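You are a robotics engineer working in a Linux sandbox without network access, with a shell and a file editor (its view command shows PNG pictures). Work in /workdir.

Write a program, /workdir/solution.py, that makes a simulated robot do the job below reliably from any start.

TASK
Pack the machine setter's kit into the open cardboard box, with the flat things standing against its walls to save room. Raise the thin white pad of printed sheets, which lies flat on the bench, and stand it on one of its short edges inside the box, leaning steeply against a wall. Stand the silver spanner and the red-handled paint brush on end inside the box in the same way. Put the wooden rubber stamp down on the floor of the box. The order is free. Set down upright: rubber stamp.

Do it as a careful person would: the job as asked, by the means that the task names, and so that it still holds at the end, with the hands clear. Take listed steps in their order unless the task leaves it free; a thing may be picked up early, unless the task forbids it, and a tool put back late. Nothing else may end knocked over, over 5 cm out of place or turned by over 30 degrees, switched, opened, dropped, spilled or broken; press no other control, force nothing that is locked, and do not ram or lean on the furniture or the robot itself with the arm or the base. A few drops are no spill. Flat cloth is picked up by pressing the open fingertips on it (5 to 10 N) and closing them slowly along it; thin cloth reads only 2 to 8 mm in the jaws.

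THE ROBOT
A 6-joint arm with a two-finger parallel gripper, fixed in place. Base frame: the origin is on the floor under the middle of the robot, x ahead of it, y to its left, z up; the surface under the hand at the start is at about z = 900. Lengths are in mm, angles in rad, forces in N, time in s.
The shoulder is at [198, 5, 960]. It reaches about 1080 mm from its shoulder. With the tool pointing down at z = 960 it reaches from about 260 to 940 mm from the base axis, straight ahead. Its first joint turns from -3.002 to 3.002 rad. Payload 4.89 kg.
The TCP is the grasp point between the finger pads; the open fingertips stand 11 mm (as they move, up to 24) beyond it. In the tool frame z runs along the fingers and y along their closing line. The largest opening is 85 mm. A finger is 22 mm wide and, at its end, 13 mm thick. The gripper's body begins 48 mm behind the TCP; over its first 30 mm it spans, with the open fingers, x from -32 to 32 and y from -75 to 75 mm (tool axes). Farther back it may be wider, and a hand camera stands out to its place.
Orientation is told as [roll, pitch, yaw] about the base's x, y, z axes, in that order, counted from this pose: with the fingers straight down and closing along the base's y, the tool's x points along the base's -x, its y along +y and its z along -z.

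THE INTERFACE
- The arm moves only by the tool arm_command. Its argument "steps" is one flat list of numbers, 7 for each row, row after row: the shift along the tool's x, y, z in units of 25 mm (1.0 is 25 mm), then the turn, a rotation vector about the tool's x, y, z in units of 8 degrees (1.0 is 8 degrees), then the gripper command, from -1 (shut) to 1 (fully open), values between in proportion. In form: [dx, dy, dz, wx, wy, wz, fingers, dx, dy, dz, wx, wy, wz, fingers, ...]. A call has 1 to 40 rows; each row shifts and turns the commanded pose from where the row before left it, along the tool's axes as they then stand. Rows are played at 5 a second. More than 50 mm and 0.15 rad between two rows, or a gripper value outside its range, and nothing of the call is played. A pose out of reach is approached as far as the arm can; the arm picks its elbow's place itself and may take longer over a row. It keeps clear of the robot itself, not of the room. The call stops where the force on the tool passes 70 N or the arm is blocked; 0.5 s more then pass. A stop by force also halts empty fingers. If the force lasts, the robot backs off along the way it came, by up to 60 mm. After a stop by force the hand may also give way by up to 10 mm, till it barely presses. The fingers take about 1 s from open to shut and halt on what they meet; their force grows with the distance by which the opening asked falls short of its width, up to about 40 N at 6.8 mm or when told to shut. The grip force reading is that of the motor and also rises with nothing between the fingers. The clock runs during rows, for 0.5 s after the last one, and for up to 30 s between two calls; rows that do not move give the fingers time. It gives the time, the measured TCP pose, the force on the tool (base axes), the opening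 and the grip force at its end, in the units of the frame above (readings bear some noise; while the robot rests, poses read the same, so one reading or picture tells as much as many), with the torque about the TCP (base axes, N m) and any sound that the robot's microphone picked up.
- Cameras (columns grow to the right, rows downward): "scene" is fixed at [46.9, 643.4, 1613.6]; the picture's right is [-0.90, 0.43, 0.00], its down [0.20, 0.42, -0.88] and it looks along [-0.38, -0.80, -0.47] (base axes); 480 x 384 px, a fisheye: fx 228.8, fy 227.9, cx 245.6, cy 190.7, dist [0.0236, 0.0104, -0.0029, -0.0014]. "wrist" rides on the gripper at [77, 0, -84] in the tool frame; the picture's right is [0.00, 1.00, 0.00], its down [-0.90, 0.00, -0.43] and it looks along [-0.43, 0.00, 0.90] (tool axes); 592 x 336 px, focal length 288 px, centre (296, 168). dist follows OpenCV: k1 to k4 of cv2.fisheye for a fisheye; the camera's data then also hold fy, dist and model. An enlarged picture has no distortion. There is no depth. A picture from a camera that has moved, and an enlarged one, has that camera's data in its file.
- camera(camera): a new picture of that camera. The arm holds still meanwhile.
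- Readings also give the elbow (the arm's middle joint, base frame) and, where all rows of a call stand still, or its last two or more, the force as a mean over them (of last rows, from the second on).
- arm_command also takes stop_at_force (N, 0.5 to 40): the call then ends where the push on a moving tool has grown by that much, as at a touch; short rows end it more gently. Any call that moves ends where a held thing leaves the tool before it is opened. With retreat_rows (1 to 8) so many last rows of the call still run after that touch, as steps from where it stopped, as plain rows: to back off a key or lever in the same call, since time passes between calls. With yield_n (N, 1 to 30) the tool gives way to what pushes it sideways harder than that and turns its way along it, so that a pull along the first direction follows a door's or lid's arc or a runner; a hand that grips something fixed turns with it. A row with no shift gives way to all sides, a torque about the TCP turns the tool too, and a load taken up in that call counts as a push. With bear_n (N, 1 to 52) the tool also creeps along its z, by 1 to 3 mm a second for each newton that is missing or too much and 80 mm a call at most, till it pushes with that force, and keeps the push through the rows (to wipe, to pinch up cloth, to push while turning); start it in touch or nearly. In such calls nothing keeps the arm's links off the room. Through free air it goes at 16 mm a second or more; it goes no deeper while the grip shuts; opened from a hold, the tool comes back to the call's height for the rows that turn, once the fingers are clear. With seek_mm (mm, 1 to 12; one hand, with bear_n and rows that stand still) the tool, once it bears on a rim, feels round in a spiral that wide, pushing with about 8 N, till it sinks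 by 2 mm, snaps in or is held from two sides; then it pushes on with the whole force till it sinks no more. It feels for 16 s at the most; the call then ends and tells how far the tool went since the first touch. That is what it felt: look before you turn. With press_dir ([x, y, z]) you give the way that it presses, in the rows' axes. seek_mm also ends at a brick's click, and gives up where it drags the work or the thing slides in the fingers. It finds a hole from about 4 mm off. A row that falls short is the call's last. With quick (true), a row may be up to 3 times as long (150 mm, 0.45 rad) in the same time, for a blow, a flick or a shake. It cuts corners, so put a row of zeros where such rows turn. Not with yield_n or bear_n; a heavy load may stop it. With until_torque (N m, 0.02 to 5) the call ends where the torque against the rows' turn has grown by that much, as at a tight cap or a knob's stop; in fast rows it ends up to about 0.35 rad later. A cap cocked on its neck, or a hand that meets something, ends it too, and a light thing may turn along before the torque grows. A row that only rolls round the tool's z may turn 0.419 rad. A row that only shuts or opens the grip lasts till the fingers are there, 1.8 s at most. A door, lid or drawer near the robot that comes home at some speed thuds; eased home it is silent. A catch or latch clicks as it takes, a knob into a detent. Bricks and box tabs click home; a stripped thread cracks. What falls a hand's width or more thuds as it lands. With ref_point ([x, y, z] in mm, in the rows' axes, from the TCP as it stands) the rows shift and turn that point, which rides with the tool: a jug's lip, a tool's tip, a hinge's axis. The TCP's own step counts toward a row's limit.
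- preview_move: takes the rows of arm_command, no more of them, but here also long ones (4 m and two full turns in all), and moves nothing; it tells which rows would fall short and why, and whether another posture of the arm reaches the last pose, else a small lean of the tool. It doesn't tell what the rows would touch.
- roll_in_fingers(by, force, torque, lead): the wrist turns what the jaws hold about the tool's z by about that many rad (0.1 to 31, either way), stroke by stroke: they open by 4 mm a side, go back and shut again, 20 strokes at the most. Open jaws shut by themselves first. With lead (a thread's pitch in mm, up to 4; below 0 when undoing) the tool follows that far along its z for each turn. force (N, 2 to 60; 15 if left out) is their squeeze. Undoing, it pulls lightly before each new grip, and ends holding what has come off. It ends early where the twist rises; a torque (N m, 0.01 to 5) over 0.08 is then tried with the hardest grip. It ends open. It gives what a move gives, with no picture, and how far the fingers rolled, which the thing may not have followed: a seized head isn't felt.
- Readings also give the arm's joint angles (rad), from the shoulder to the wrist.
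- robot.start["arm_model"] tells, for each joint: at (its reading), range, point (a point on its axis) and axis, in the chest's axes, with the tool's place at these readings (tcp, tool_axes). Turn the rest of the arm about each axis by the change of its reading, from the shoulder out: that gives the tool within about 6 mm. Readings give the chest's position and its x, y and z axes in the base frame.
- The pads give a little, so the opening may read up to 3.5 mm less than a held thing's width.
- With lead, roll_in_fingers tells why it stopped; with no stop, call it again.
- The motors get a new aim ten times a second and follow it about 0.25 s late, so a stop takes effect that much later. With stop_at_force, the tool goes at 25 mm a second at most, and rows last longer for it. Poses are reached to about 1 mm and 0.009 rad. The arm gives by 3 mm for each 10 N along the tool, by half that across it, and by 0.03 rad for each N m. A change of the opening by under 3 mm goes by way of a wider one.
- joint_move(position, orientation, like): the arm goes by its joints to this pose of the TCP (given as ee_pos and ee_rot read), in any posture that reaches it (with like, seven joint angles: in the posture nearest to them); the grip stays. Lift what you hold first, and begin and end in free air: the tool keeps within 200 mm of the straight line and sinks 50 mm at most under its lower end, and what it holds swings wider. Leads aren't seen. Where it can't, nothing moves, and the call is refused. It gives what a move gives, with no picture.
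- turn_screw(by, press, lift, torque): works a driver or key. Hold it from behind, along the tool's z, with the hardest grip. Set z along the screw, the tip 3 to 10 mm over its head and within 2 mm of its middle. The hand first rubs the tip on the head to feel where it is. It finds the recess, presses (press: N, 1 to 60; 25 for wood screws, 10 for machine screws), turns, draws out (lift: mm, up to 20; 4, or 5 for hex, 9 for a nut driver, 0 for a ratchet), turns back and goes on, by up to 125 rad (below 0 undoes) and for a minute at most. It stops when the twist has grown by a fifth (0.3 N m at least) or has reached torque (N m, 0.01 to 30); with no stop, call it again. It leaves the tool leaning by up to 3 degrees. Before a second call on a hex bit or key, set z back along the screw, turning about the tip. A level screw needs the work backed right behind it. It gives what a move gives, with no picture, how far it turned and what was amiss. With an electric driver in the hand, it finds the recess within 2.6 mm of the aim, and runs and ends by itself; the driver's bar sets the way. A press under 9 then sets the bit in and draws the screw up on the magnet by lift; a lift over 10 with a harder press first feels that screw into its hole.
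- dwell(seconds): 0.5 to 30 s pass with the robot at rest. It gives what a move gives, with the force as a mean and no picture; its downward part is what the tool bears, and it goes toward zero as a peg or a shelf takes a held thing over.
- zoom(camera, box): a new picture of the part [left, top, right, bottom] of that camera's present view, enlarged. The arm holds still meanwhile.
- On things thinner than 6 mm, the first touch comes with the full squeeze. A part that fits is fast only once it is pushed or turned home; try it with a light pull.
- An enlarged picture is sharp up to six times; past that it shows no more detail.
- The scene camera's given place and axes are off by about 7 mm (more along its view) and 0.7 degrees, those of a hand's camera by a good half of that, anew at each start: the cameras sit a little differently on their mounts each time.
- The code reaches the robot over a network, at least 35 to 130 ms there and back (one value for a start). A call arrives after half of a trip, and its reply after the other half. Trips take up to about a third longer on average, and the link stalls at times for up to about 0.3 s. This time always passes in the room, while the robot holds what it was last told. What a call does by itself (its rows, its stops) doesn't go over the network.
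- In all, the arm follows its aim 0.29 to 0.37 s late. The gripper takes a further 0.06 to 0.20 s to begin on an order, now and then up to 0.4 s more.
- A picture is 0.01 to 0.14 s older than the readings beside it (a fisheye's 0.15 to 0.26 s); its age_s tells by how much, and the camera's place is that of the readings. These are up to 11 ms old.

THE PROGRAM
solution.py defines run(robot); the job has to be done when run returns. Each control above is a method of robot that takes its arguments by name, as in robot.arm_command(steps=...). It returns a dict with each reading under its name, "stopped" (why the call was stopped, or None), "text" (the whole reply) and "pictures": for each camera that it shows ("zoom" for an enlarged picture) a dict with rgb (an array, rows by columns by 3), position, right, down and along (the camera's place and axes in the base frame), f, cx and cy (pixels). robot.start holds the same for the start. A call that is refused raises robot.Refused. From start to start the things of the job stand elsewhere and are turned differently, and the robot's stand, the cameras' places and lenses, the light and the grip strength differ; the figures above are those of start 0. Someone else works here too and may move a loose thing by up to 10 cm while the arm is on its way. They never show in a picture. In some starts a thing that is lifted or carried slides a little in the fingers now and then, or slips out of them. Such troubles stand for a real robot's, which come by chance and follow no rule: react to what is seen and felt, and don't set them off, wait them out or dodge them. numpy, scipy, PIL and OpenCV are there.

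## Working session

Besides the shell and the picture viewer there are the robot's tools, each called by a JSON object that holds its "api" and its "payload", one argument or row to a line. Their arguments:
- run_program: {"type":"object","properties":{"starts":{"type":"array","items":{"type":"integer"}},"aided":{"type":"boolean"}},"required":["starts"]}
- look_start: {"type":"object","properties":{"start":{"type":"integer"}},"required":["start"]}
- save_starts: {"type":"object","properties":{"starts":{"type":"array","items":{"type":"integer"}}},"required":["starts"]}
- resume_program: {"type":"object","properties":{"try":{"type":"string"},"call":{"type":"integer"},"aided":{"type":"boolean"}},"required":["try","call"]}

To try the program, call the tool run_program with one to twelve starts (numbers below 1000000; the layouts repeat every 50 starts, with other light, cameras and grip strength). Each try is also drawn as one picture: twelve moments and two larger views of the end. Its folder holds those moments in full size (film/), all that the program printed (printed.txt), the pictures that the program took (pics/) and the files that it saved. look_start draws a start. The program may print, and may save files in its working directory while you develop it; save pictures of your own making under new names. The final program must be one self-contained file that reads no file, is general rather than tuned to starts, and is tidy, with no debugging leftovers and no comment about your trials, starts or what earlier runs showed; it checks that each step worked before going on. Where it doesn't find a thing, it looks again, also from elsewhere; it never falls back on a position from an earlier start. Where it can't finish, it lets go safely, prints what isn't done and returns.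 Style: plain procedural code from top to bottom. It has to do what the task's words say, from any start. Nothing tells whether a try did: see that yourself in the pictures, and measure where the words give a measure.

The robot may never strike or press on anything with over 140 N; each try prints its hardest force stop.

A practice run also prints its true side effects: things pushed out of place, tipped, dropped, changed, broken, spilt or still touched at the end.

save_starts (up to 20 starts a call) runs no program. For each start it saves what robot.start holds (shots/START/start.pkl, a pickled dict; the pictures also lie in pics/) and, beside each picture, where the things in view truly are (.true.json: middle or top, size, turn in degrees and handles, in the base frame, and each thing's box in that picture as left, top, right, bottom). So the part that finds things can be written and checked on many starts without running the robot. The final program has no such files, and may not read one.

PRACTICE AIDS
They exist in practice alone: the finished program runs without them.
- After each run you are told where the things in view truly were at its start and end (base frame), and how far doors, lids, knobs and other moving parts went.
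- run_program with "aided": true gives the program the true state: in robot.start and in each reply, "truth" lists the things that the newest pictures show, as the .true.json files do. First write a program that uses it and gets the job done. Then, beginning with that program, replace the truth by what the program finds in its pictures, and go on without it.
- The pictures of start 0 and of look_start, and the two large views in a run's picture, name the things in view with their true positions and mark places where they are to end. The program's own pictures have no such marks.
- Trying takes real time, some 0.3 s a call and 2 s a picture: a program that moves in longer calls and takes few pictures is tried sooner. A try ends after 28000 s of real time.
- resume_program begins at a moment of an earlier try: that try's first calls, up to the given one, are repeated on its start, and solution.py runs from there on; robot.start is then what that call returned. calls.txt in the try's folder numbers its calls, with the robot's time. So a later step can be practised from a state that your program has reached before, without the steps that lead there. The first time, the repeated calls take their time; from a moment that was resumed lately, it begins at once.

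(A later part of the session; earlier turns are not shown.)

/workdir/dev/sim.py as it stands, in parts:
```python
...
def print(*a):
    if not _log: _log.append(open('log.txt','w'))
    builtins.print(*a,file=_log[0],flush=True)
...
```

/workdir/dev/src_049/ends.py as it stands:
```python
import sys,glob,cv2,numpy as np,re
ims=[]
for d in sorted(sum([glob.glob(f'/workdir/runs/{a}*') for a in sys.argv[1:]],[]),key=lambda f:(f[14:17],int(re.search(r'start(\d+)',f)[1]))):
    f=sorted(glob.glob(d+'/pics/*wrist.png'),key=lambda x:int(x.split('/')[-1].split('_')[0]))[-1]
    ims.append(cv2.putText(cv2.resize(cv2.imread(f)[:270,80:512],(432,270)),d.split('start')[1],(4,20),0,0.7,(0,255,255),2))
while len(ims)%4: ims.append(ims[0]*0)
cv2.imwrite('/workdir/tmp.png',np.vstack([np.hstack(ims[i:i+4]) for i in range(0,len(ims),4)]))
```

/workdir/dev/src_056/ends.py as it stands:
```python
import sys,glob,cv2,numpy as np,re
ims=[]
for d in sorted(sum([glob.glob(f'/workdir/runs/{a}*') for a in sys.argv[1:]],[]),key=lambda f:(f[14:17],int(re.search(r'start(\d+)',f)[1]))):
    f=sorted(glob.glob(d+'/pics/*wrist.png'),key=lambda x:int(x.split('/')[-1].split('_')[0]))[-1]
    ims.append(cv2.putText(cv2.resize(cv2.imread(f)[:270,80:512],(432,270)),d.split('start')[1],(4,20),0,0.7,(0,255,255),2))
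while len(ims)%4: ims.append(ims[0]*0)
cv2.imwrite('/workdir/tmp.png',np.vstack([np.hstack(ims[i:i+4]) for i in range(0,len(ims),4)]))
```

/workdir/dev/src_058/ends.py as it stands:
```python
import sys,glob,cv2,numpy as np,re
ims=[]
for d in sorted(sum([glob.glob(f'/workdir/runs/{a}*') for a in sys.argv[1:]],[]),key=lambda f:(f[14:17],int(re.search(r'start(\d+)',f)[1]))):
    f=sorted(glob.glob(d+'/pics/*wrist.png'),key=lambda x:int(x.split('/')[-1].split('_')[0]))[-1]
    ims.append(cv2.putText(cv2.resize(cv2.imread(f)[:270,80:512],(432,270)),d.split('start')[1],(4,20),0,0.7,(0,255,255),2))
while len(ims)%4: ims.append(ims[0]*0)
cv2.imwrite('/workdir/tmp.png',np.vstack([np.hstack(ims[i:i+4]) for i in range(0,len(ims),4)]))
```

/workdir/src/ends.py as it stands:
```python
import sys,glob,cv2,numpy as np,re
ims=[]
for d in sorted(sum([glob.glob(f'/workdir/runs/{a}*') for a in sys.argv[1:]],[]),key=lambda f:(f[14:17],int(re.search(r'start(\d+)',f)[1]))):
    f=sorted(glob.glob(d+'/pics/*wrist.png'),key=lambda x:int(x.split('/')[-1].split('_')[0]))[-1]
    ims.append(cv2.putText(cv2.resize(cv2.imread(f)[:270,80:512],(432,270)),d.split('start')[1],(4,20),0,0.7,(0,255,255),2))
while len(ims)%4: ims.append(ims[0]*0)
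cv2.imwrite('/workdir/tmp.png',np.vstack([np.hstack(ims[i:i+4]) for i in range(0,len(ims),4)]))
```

View /workdir/tmp.png

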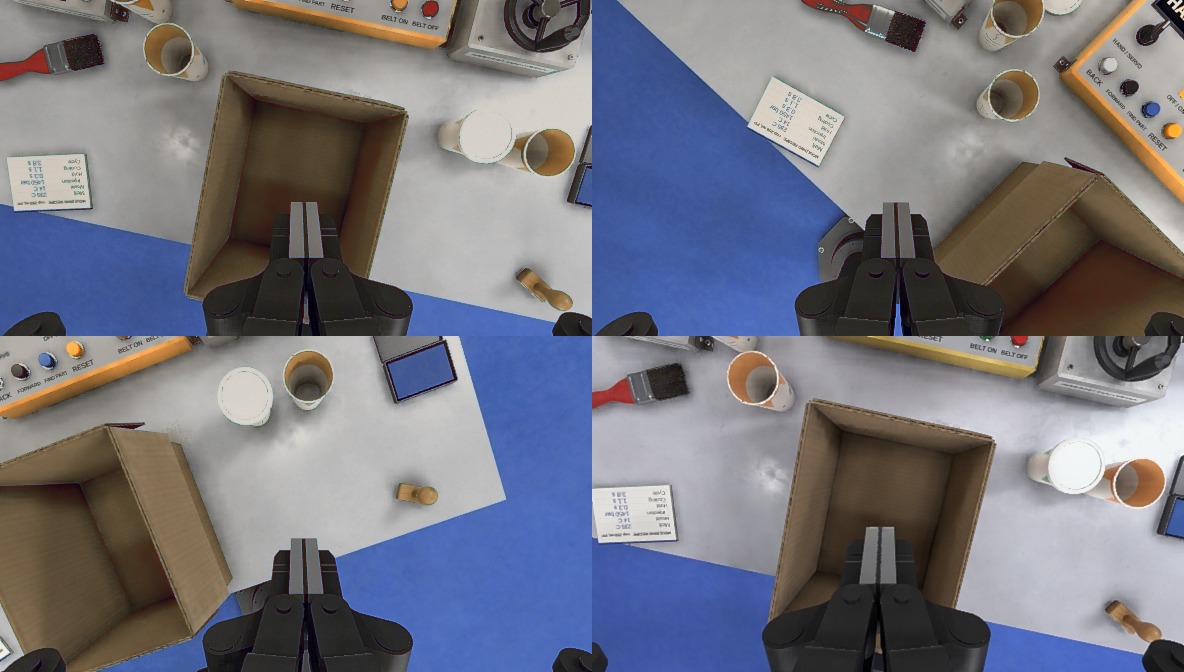

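View /workdir/runs/062_start416/film.png

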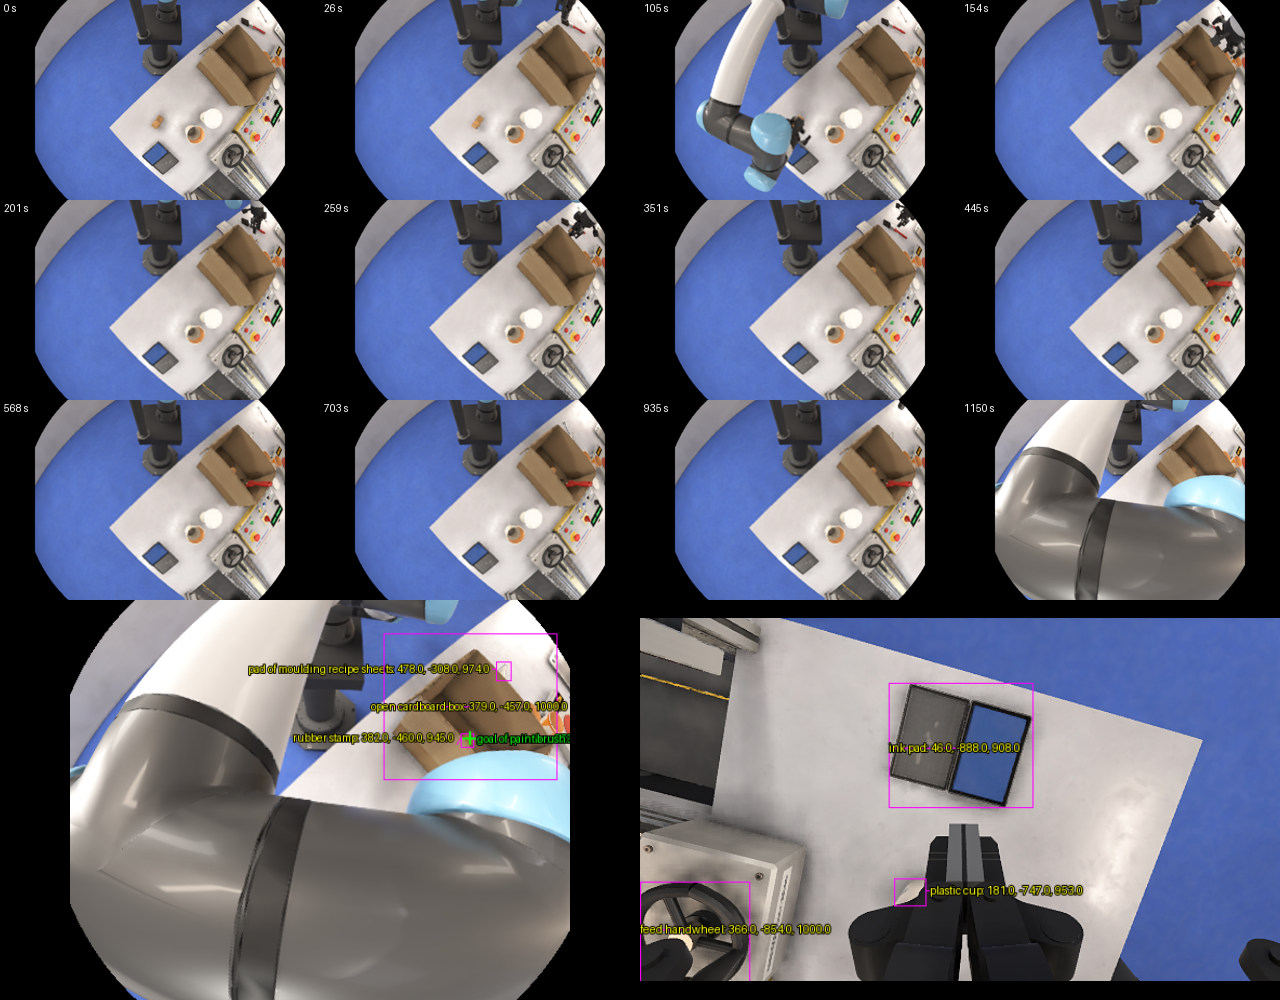

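```bash
cd /workdir/src; python ends.py 062; cp ../tmp.png ../ends062.png; cut -c1-150 ../runs/062_start416/calls.txt | grep -n -i -E "camera|zoom" | awk -F: '{printf "%s ", $1}'; echo; sed -n 1,3p ../runs/062_start416/calls.txt | cut -c1-200; ls ../runs/062_start416/pics | grep png | wc -l; cat v16.py
```

```text
2 4 6 8 10 12 14 16 18 20 22 24 26 28 30 32 34 36 43 47 49 51 53 55 69 81 89 96 98 106 110 112 122 124 139 147 149 151 154 159 161 165 171 173 183 185 187 189 191 193 195 197 199 201 203 206 208 210 212 214 216 218 220 222 224 226 228 230 232 234 237 246 248 256 260 262 264 266 268 270 272 274 276 278 280 282 284 287 289 291 293 301 303 305 307 310 315 317 319 321 323 325 327 329 331 333 335 337 340 342 344 346 348 350 352 354 356 358 360 362 365 367 369 371 373 375 377 379 381 383 385 387 389 391 394 396 398 400 402 404 406 408 410 412 414 416 418 420 422 424 426 428 430 432 434 436 438 440 442 444 447 449 451 453 455 457 459 461 463 465 467 469 472 474 476 
1 5.9 s arm_command
2 6.0 s camera
3 8.1 s arm_command
177
import sys,glob,cv2,numpy as np,re
run=sys.argv[1]; idx=[int(x) for x in sys.argv[2].split(',')]; k=float(sys.argv[3]) if len(sys.argv)>3 else 0.5
fs=sorted(glob.glob(f'/workdir/runs/{run}/pics/*wrist.png'))
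cams=[l.split() for l in open(f'/workdir/runs/{run}/calls.txt') if 'camera' in l]
print(len(fs),len(cams),fs[:2])
off=len(fs)-len(cams)
T=[]
for c in idx:
    i=min(range(len(cams)),key=lambda i:abs(int(cams[i][0])-c))
    im=cv2.resize(cv2.imread(fs[i+off]),None,fx=k,fy=k,interpolation=cv2.INTER_AREA)
    cv2.putText(im,f'c{cams[i][0]} {cams[i][1]}s',(3,14),0,0.5,(0,255,255),2); T.append(im)
n=int(1500//T[0].shape[1])
T+= [np.zeros_like(T[0])]*(-len(T)%n)
cv2.imwrite('/workdir/tmp.png',np.vstack([np.hstack(T[i:i+n]) for i in range(0,len(T),n)]))
```

View /workdir/ends062.png

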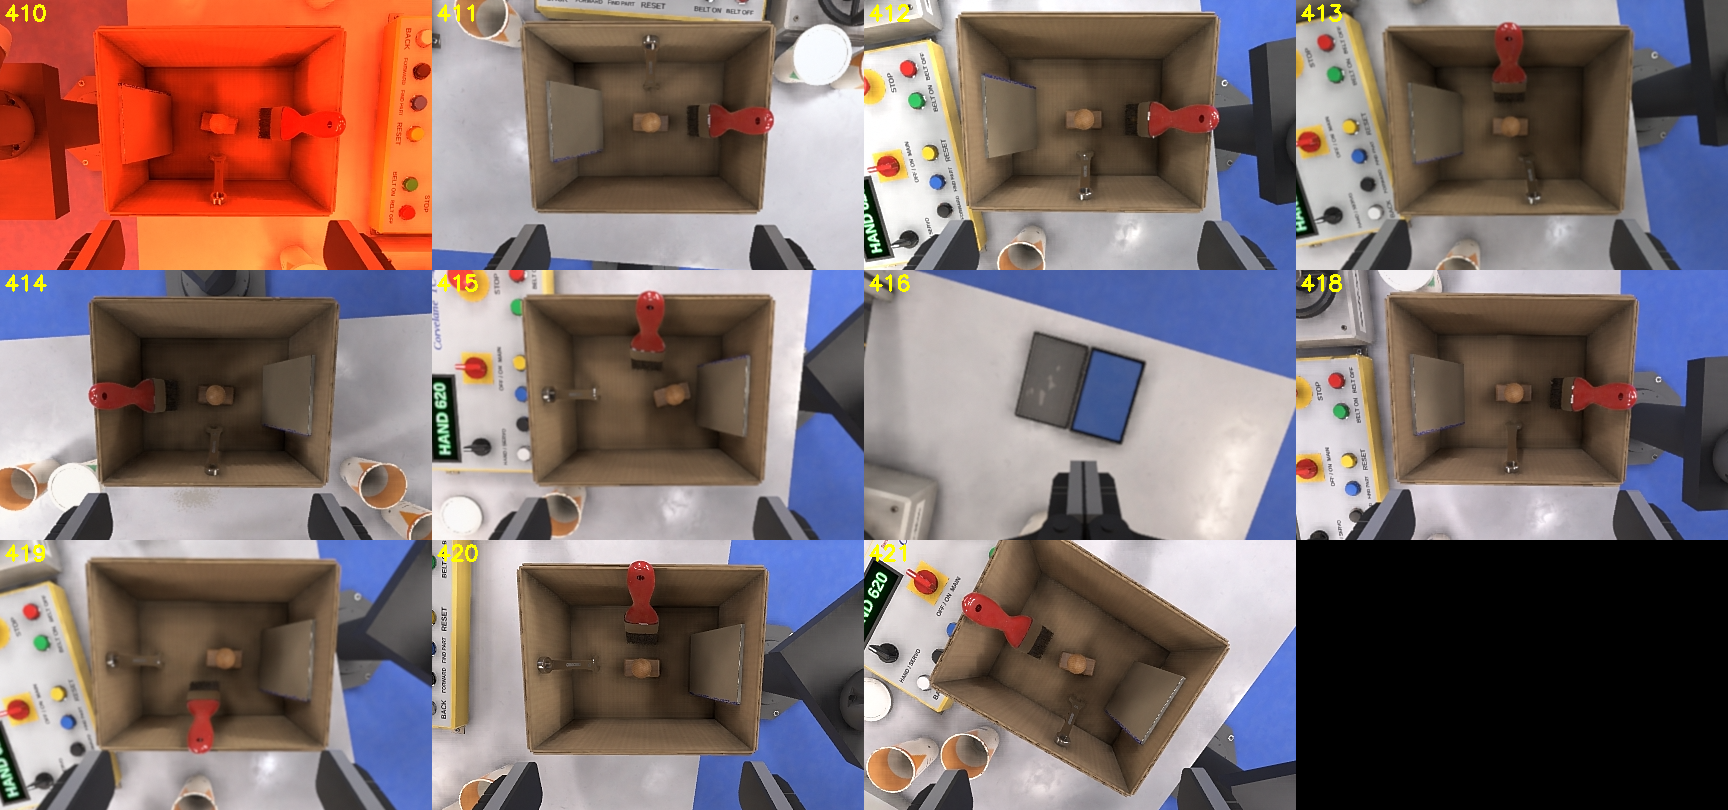

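```bash
cd /workdir/src; python v16.py 062_start416 122,124,139,147,149,151,154,159,161,165,171,173,183,185,187,189,191,193,237,246,248,256,260,262,264 0.5; cp ../tmp.png ../m416.png
for s in 411 420; do L=$(grep -n camera ../runs/062_start$s/calls.txt | awk -F: '{print $1}' | awk '$1>40' | head -60 | paste -sd,); python v16.py 062_start$s $L 0.36; cp ../tmp.png ../m$s.png; done
```

```text
176 175 ['/workdir/runs/062_start416/pics/000_wrist.png', '/workdir/runs/062_start416/pics/003_wrist.png']
54 53 ['/workdir/runs/062_start411/pics/000_wrist.png', '/workdir/runs/062_start411/pics/003_wrist.png']
66 65 ['/workdir/runs/062_start420/pics/000_wrist.png', '/workdir/runs/062_start420/pics/003_wrist.png']
```

View /workdir/m416.png

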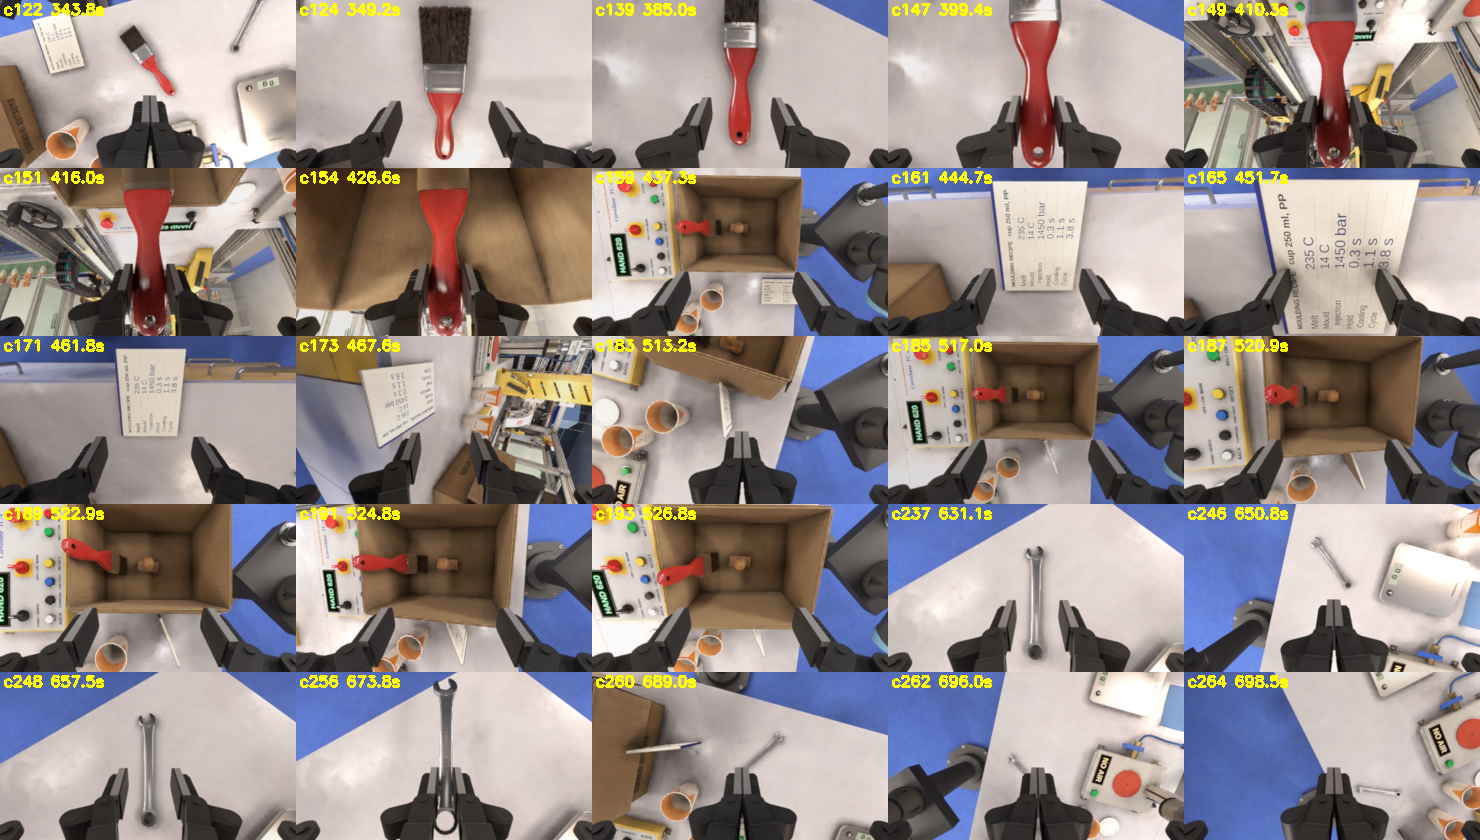

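View /workdir/m411.png

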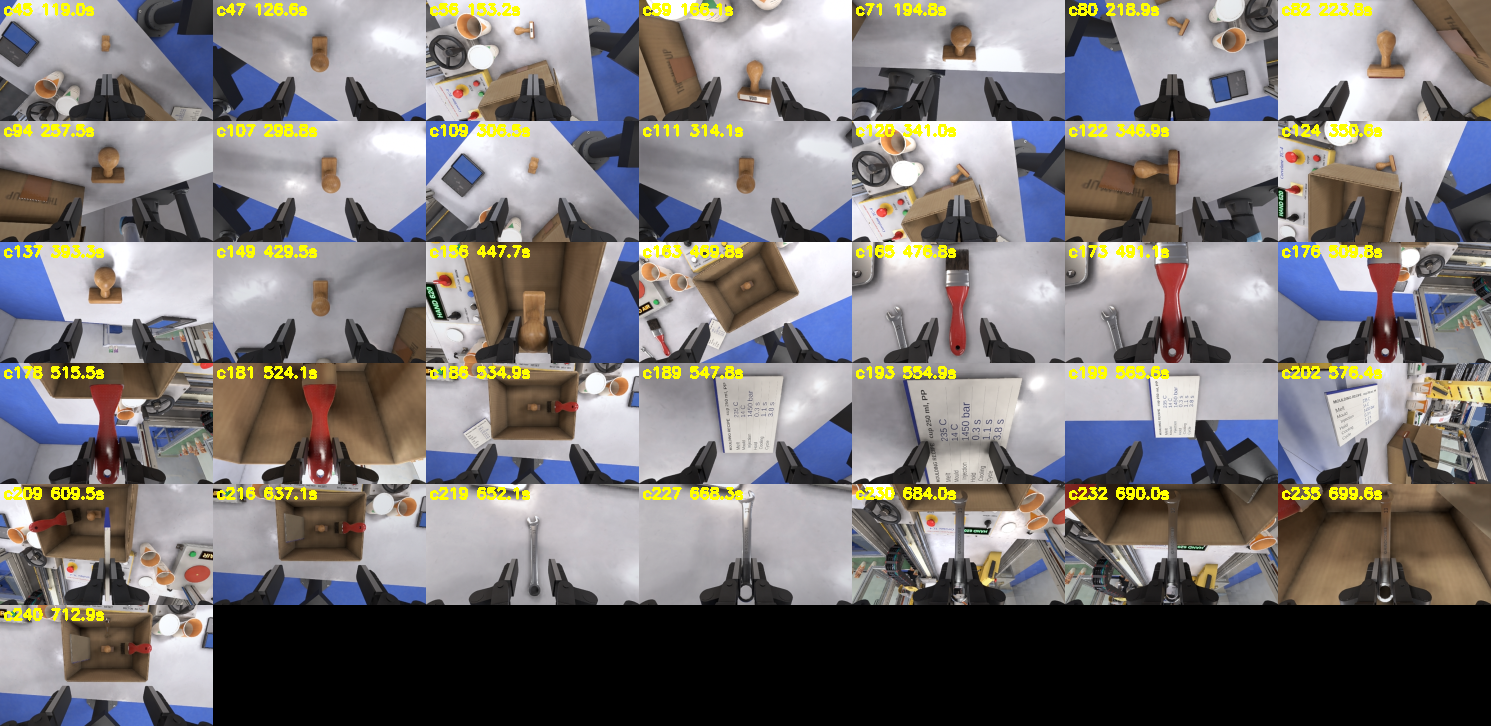

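View /workdir/m420.png

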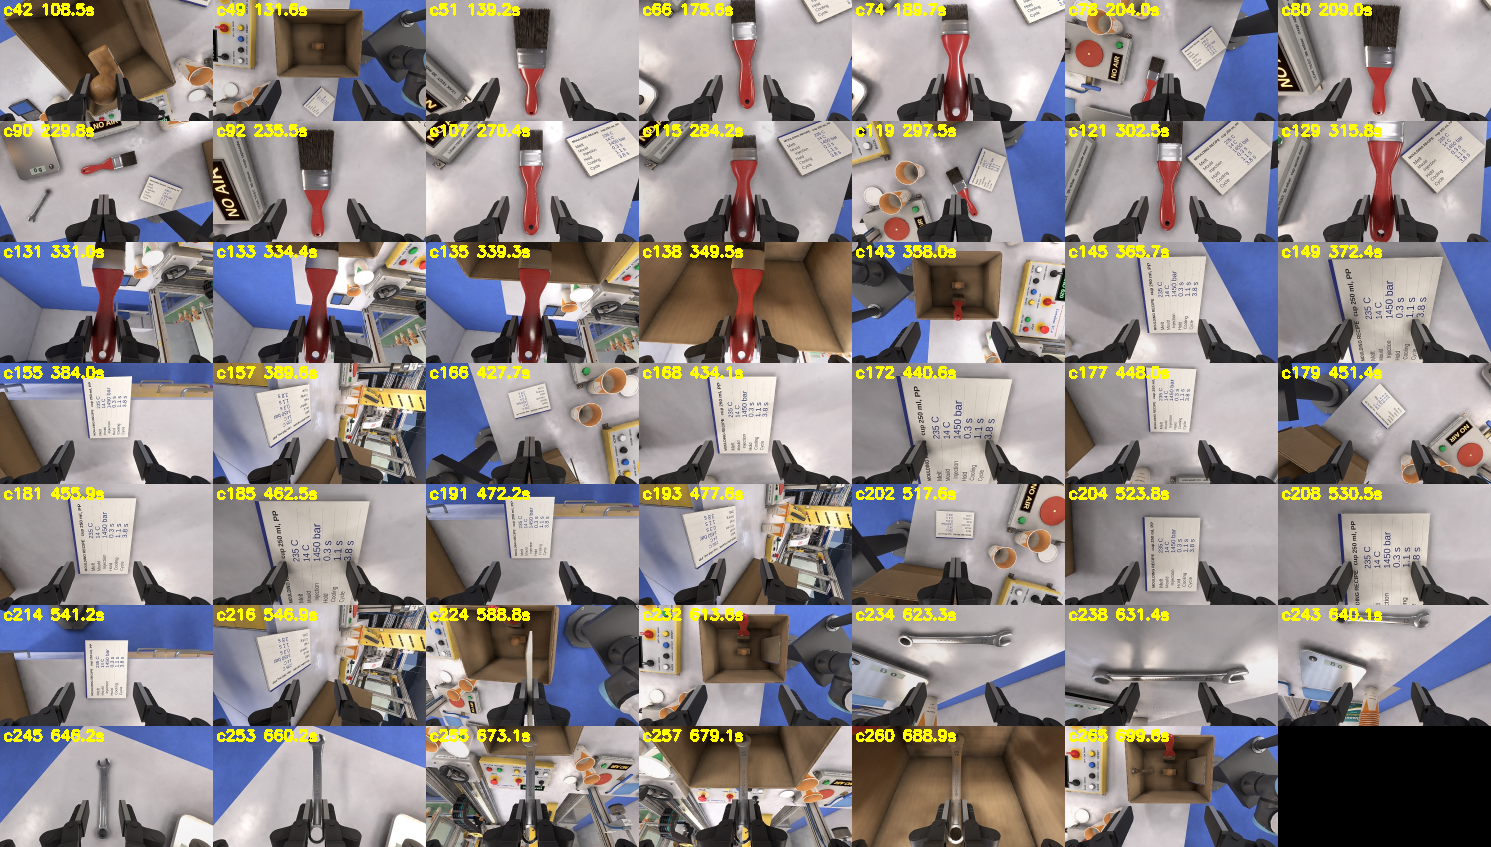

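```bash
cd /workdir; cmp solution.py runs/062_start421/solution.py && echo "same as run"; grep -n -E "open\(|pickle|truth|imwrite|imread|np\.save|np\.load|import os|sys\.|time\.sleep|start [0-9]|TODO|debug" solution.py; grep -n "^import\|^from" solution.py; grep -c "print(" solution.py; grep -n "print(" solution.py
cd src; cat > /tmp/mm.py <<'E'
import sys,glob,cv2,numpy as np
rows=[]
T=[]
for s,lo,hi in [(a.split(':')[0],int(a.split(':')[1]),int(a.split(':')[2])) for a in sys.argv[2:]]:
    run=glob.glob(f'/workdir/runs/06?_start{s}')[-1] if s!='410' else '/workdir/runs/062_start410'
    fs=sorted(glob.glob(f'{run}/pics/*wrist.png'))
    cams=[l.split() for l in open(f'{run}/calls.txt') if 'camera' in l]
    off=len(fs)-len(cams)
    for i,c in enumerate(cams):
        if lo<=int(c[0])<=hi:
            im=cv2.resize(cv2.imread(fs[i+off]),None,fx=.3,fy=.3,interpolation=cv2.INTER_AREA)
            cv2.putText(im,f'{s} c{c[0]}',(3,12),0,0.45,(0,255,255),2); T.append(im)
    T+=[np.zeros_like(T[0])]*(-len(T)%10)
cv2.imwrite(sys.argv[1],np.vstack([np.hstack(T[i:i+10]) for i in range(0,len(T),10)]))
E
python /tmp/mm.py /workdir/ma.png 412:30:999 414:30:999 415:30:999 413:30:999; python /tmp/mm.py /workdir/mb.png 418:30:999 419:30:999 421:30:999 416:286:320
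```

```text
same as run
10:from itertools import combinations, islice, product
11:from types import SimpleNamespace
13:import cv2
14:import numpy as np
15:from scipy import ndimage
16:from scipy.optimize import least_squares, minimize
17:from scipy.spatial import cKDTree
18:from scipy.spatial.transform import Rotation
1
2543:            print(f"Not done: the {name} is not packed ({troubles.get(name, 'no move got it there')}).")
```

View /workdir/ma.png

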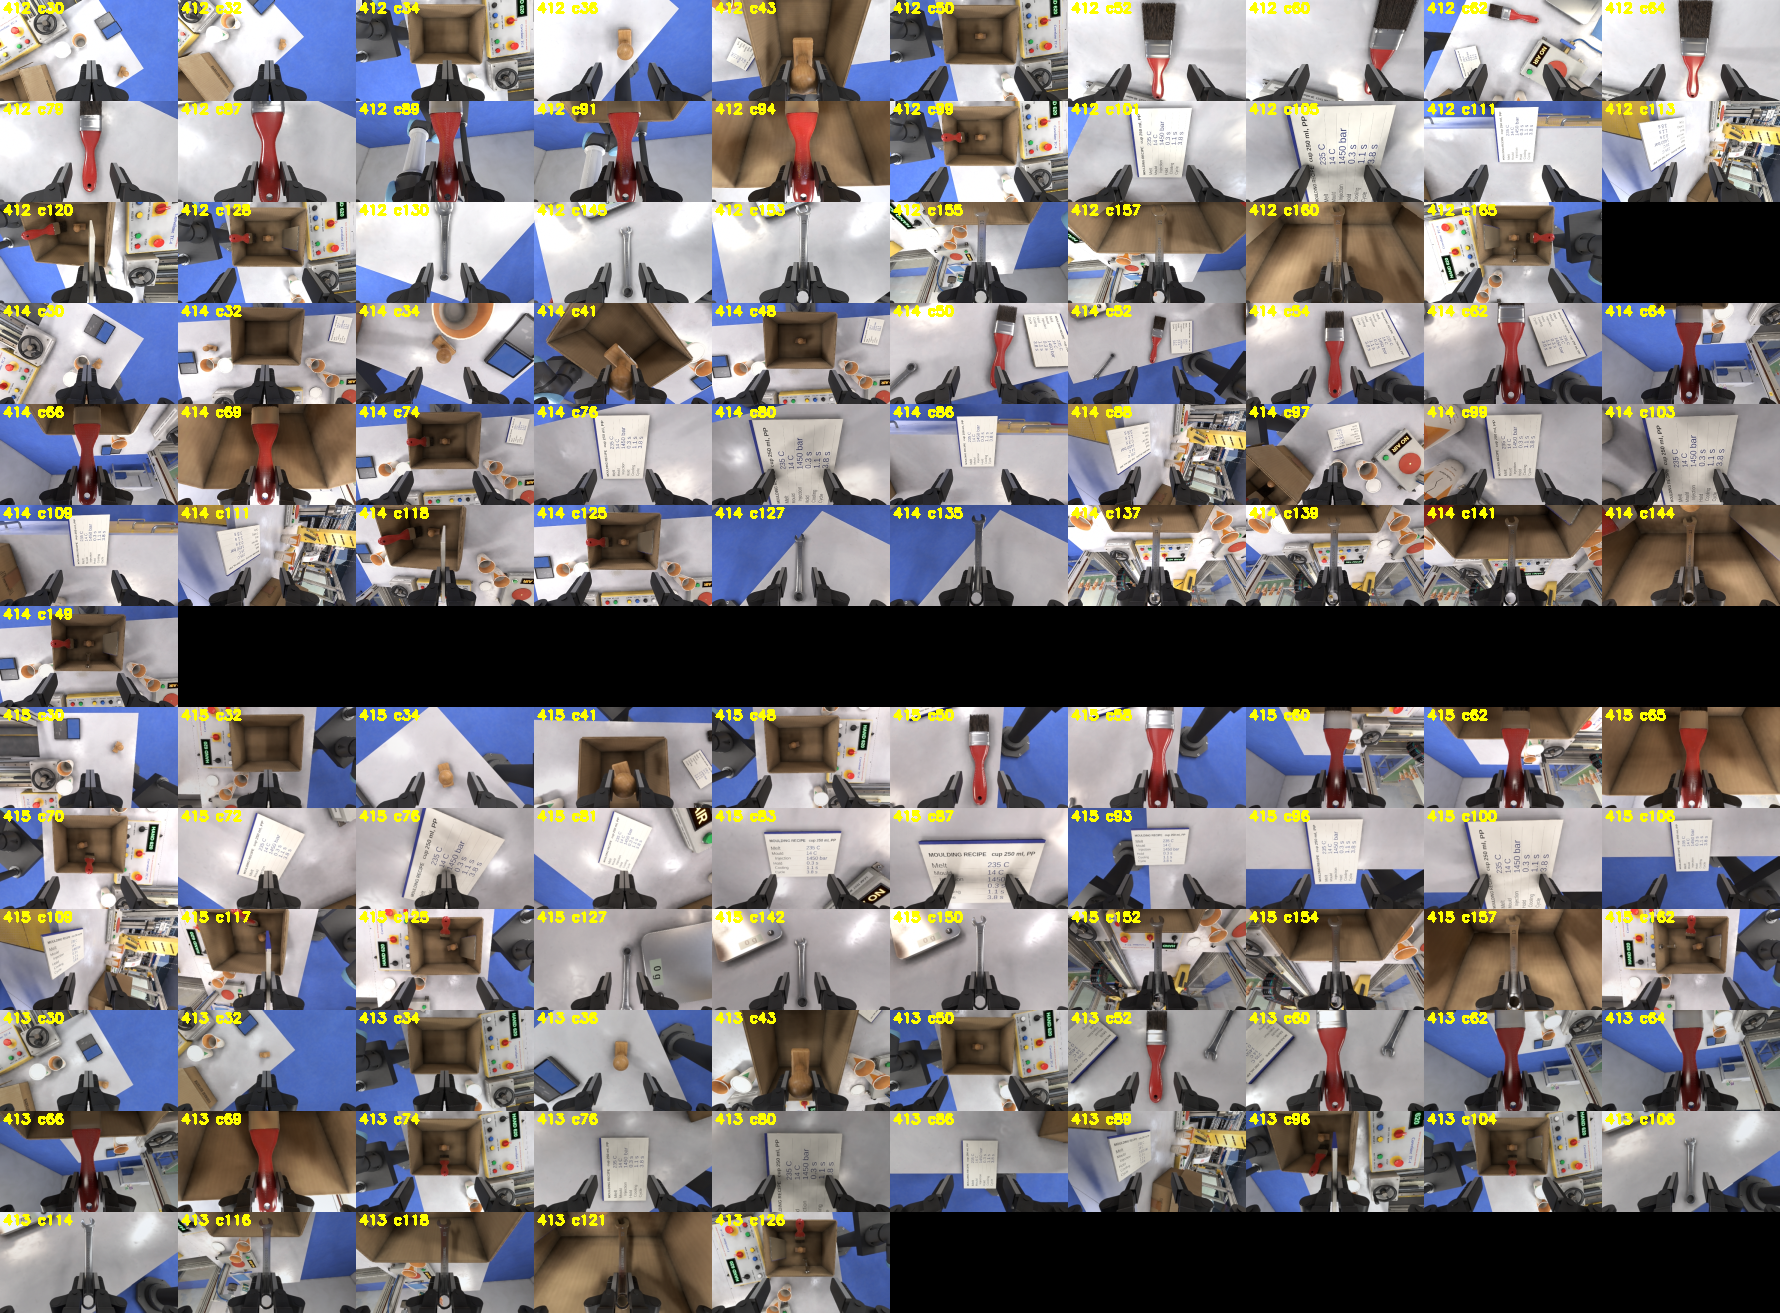

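View /workdir/mb.png

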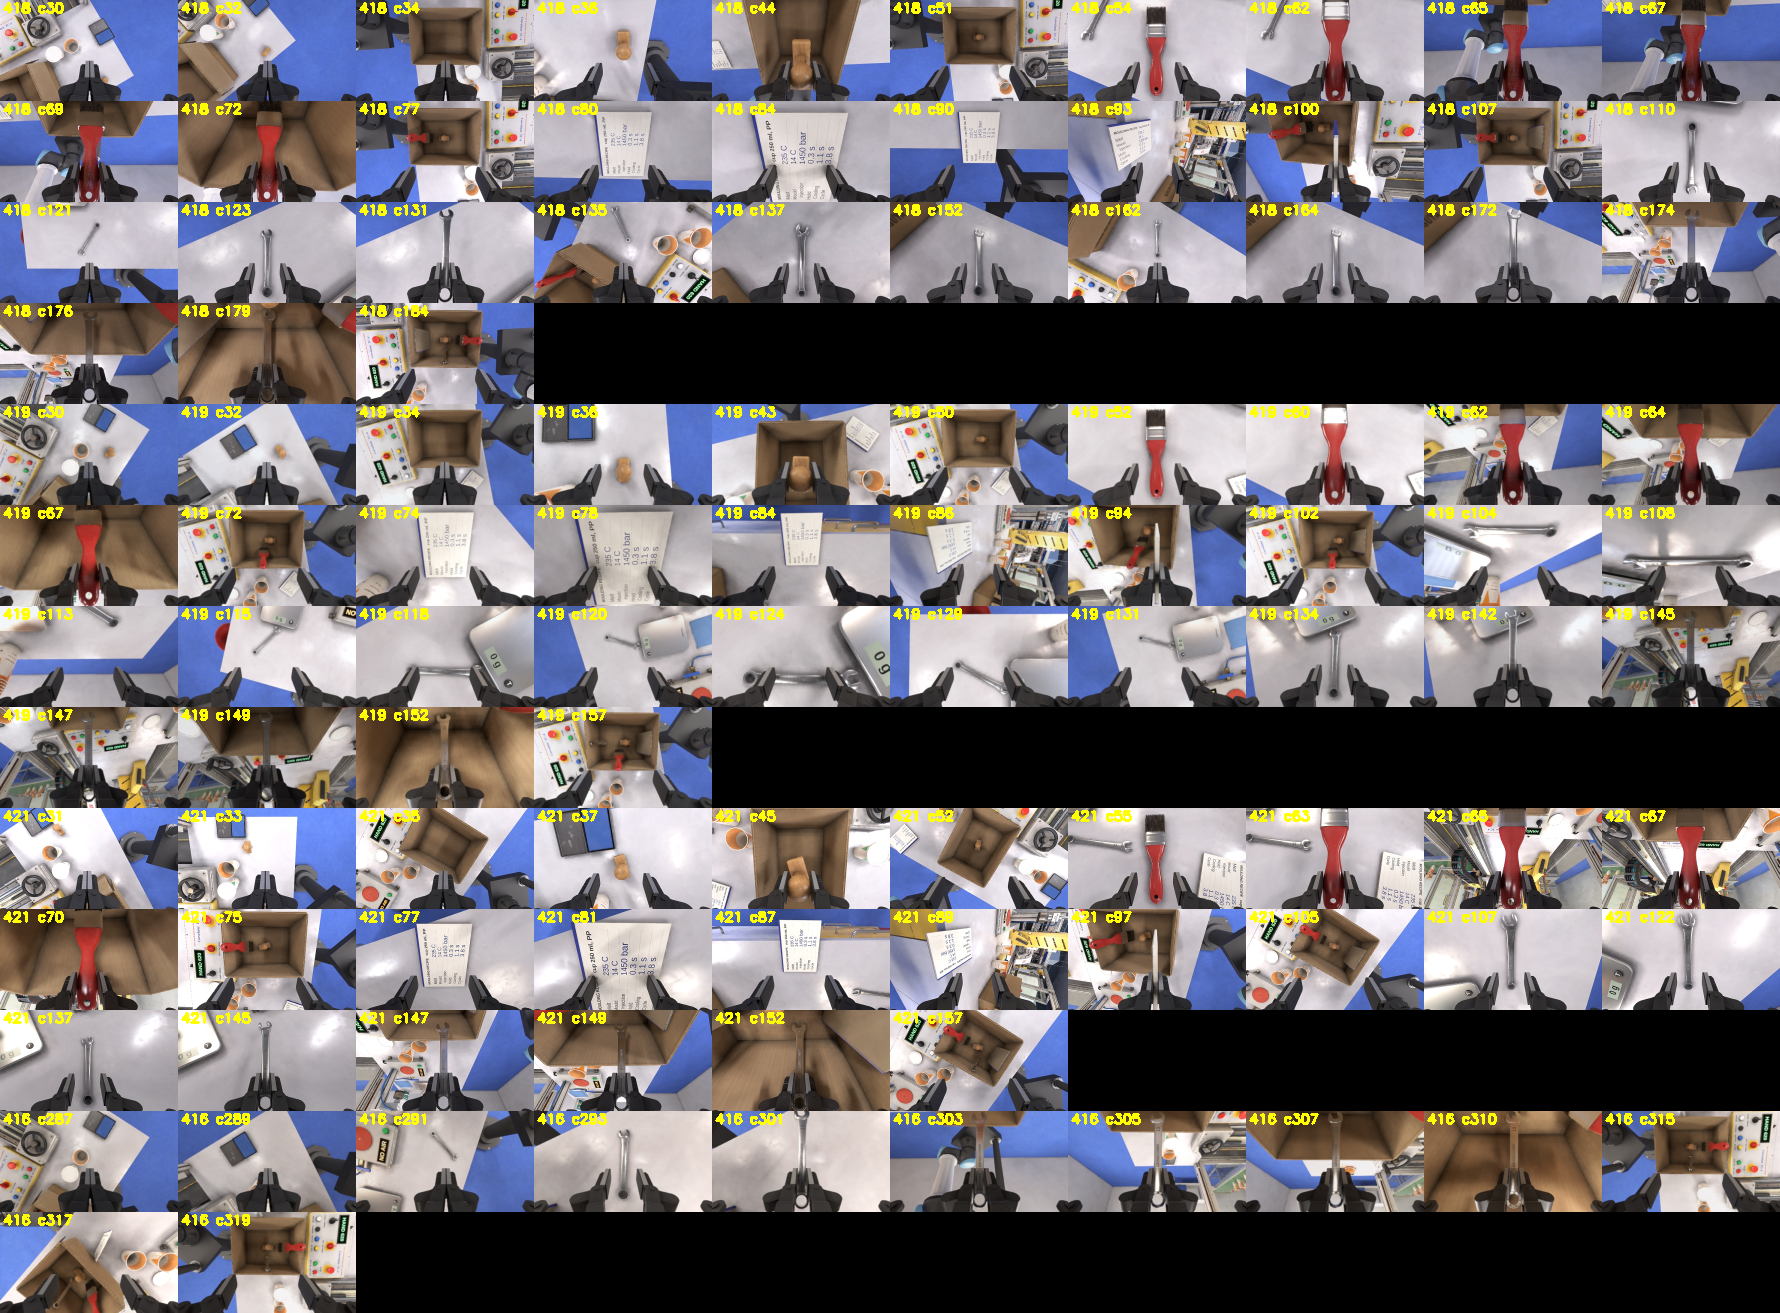

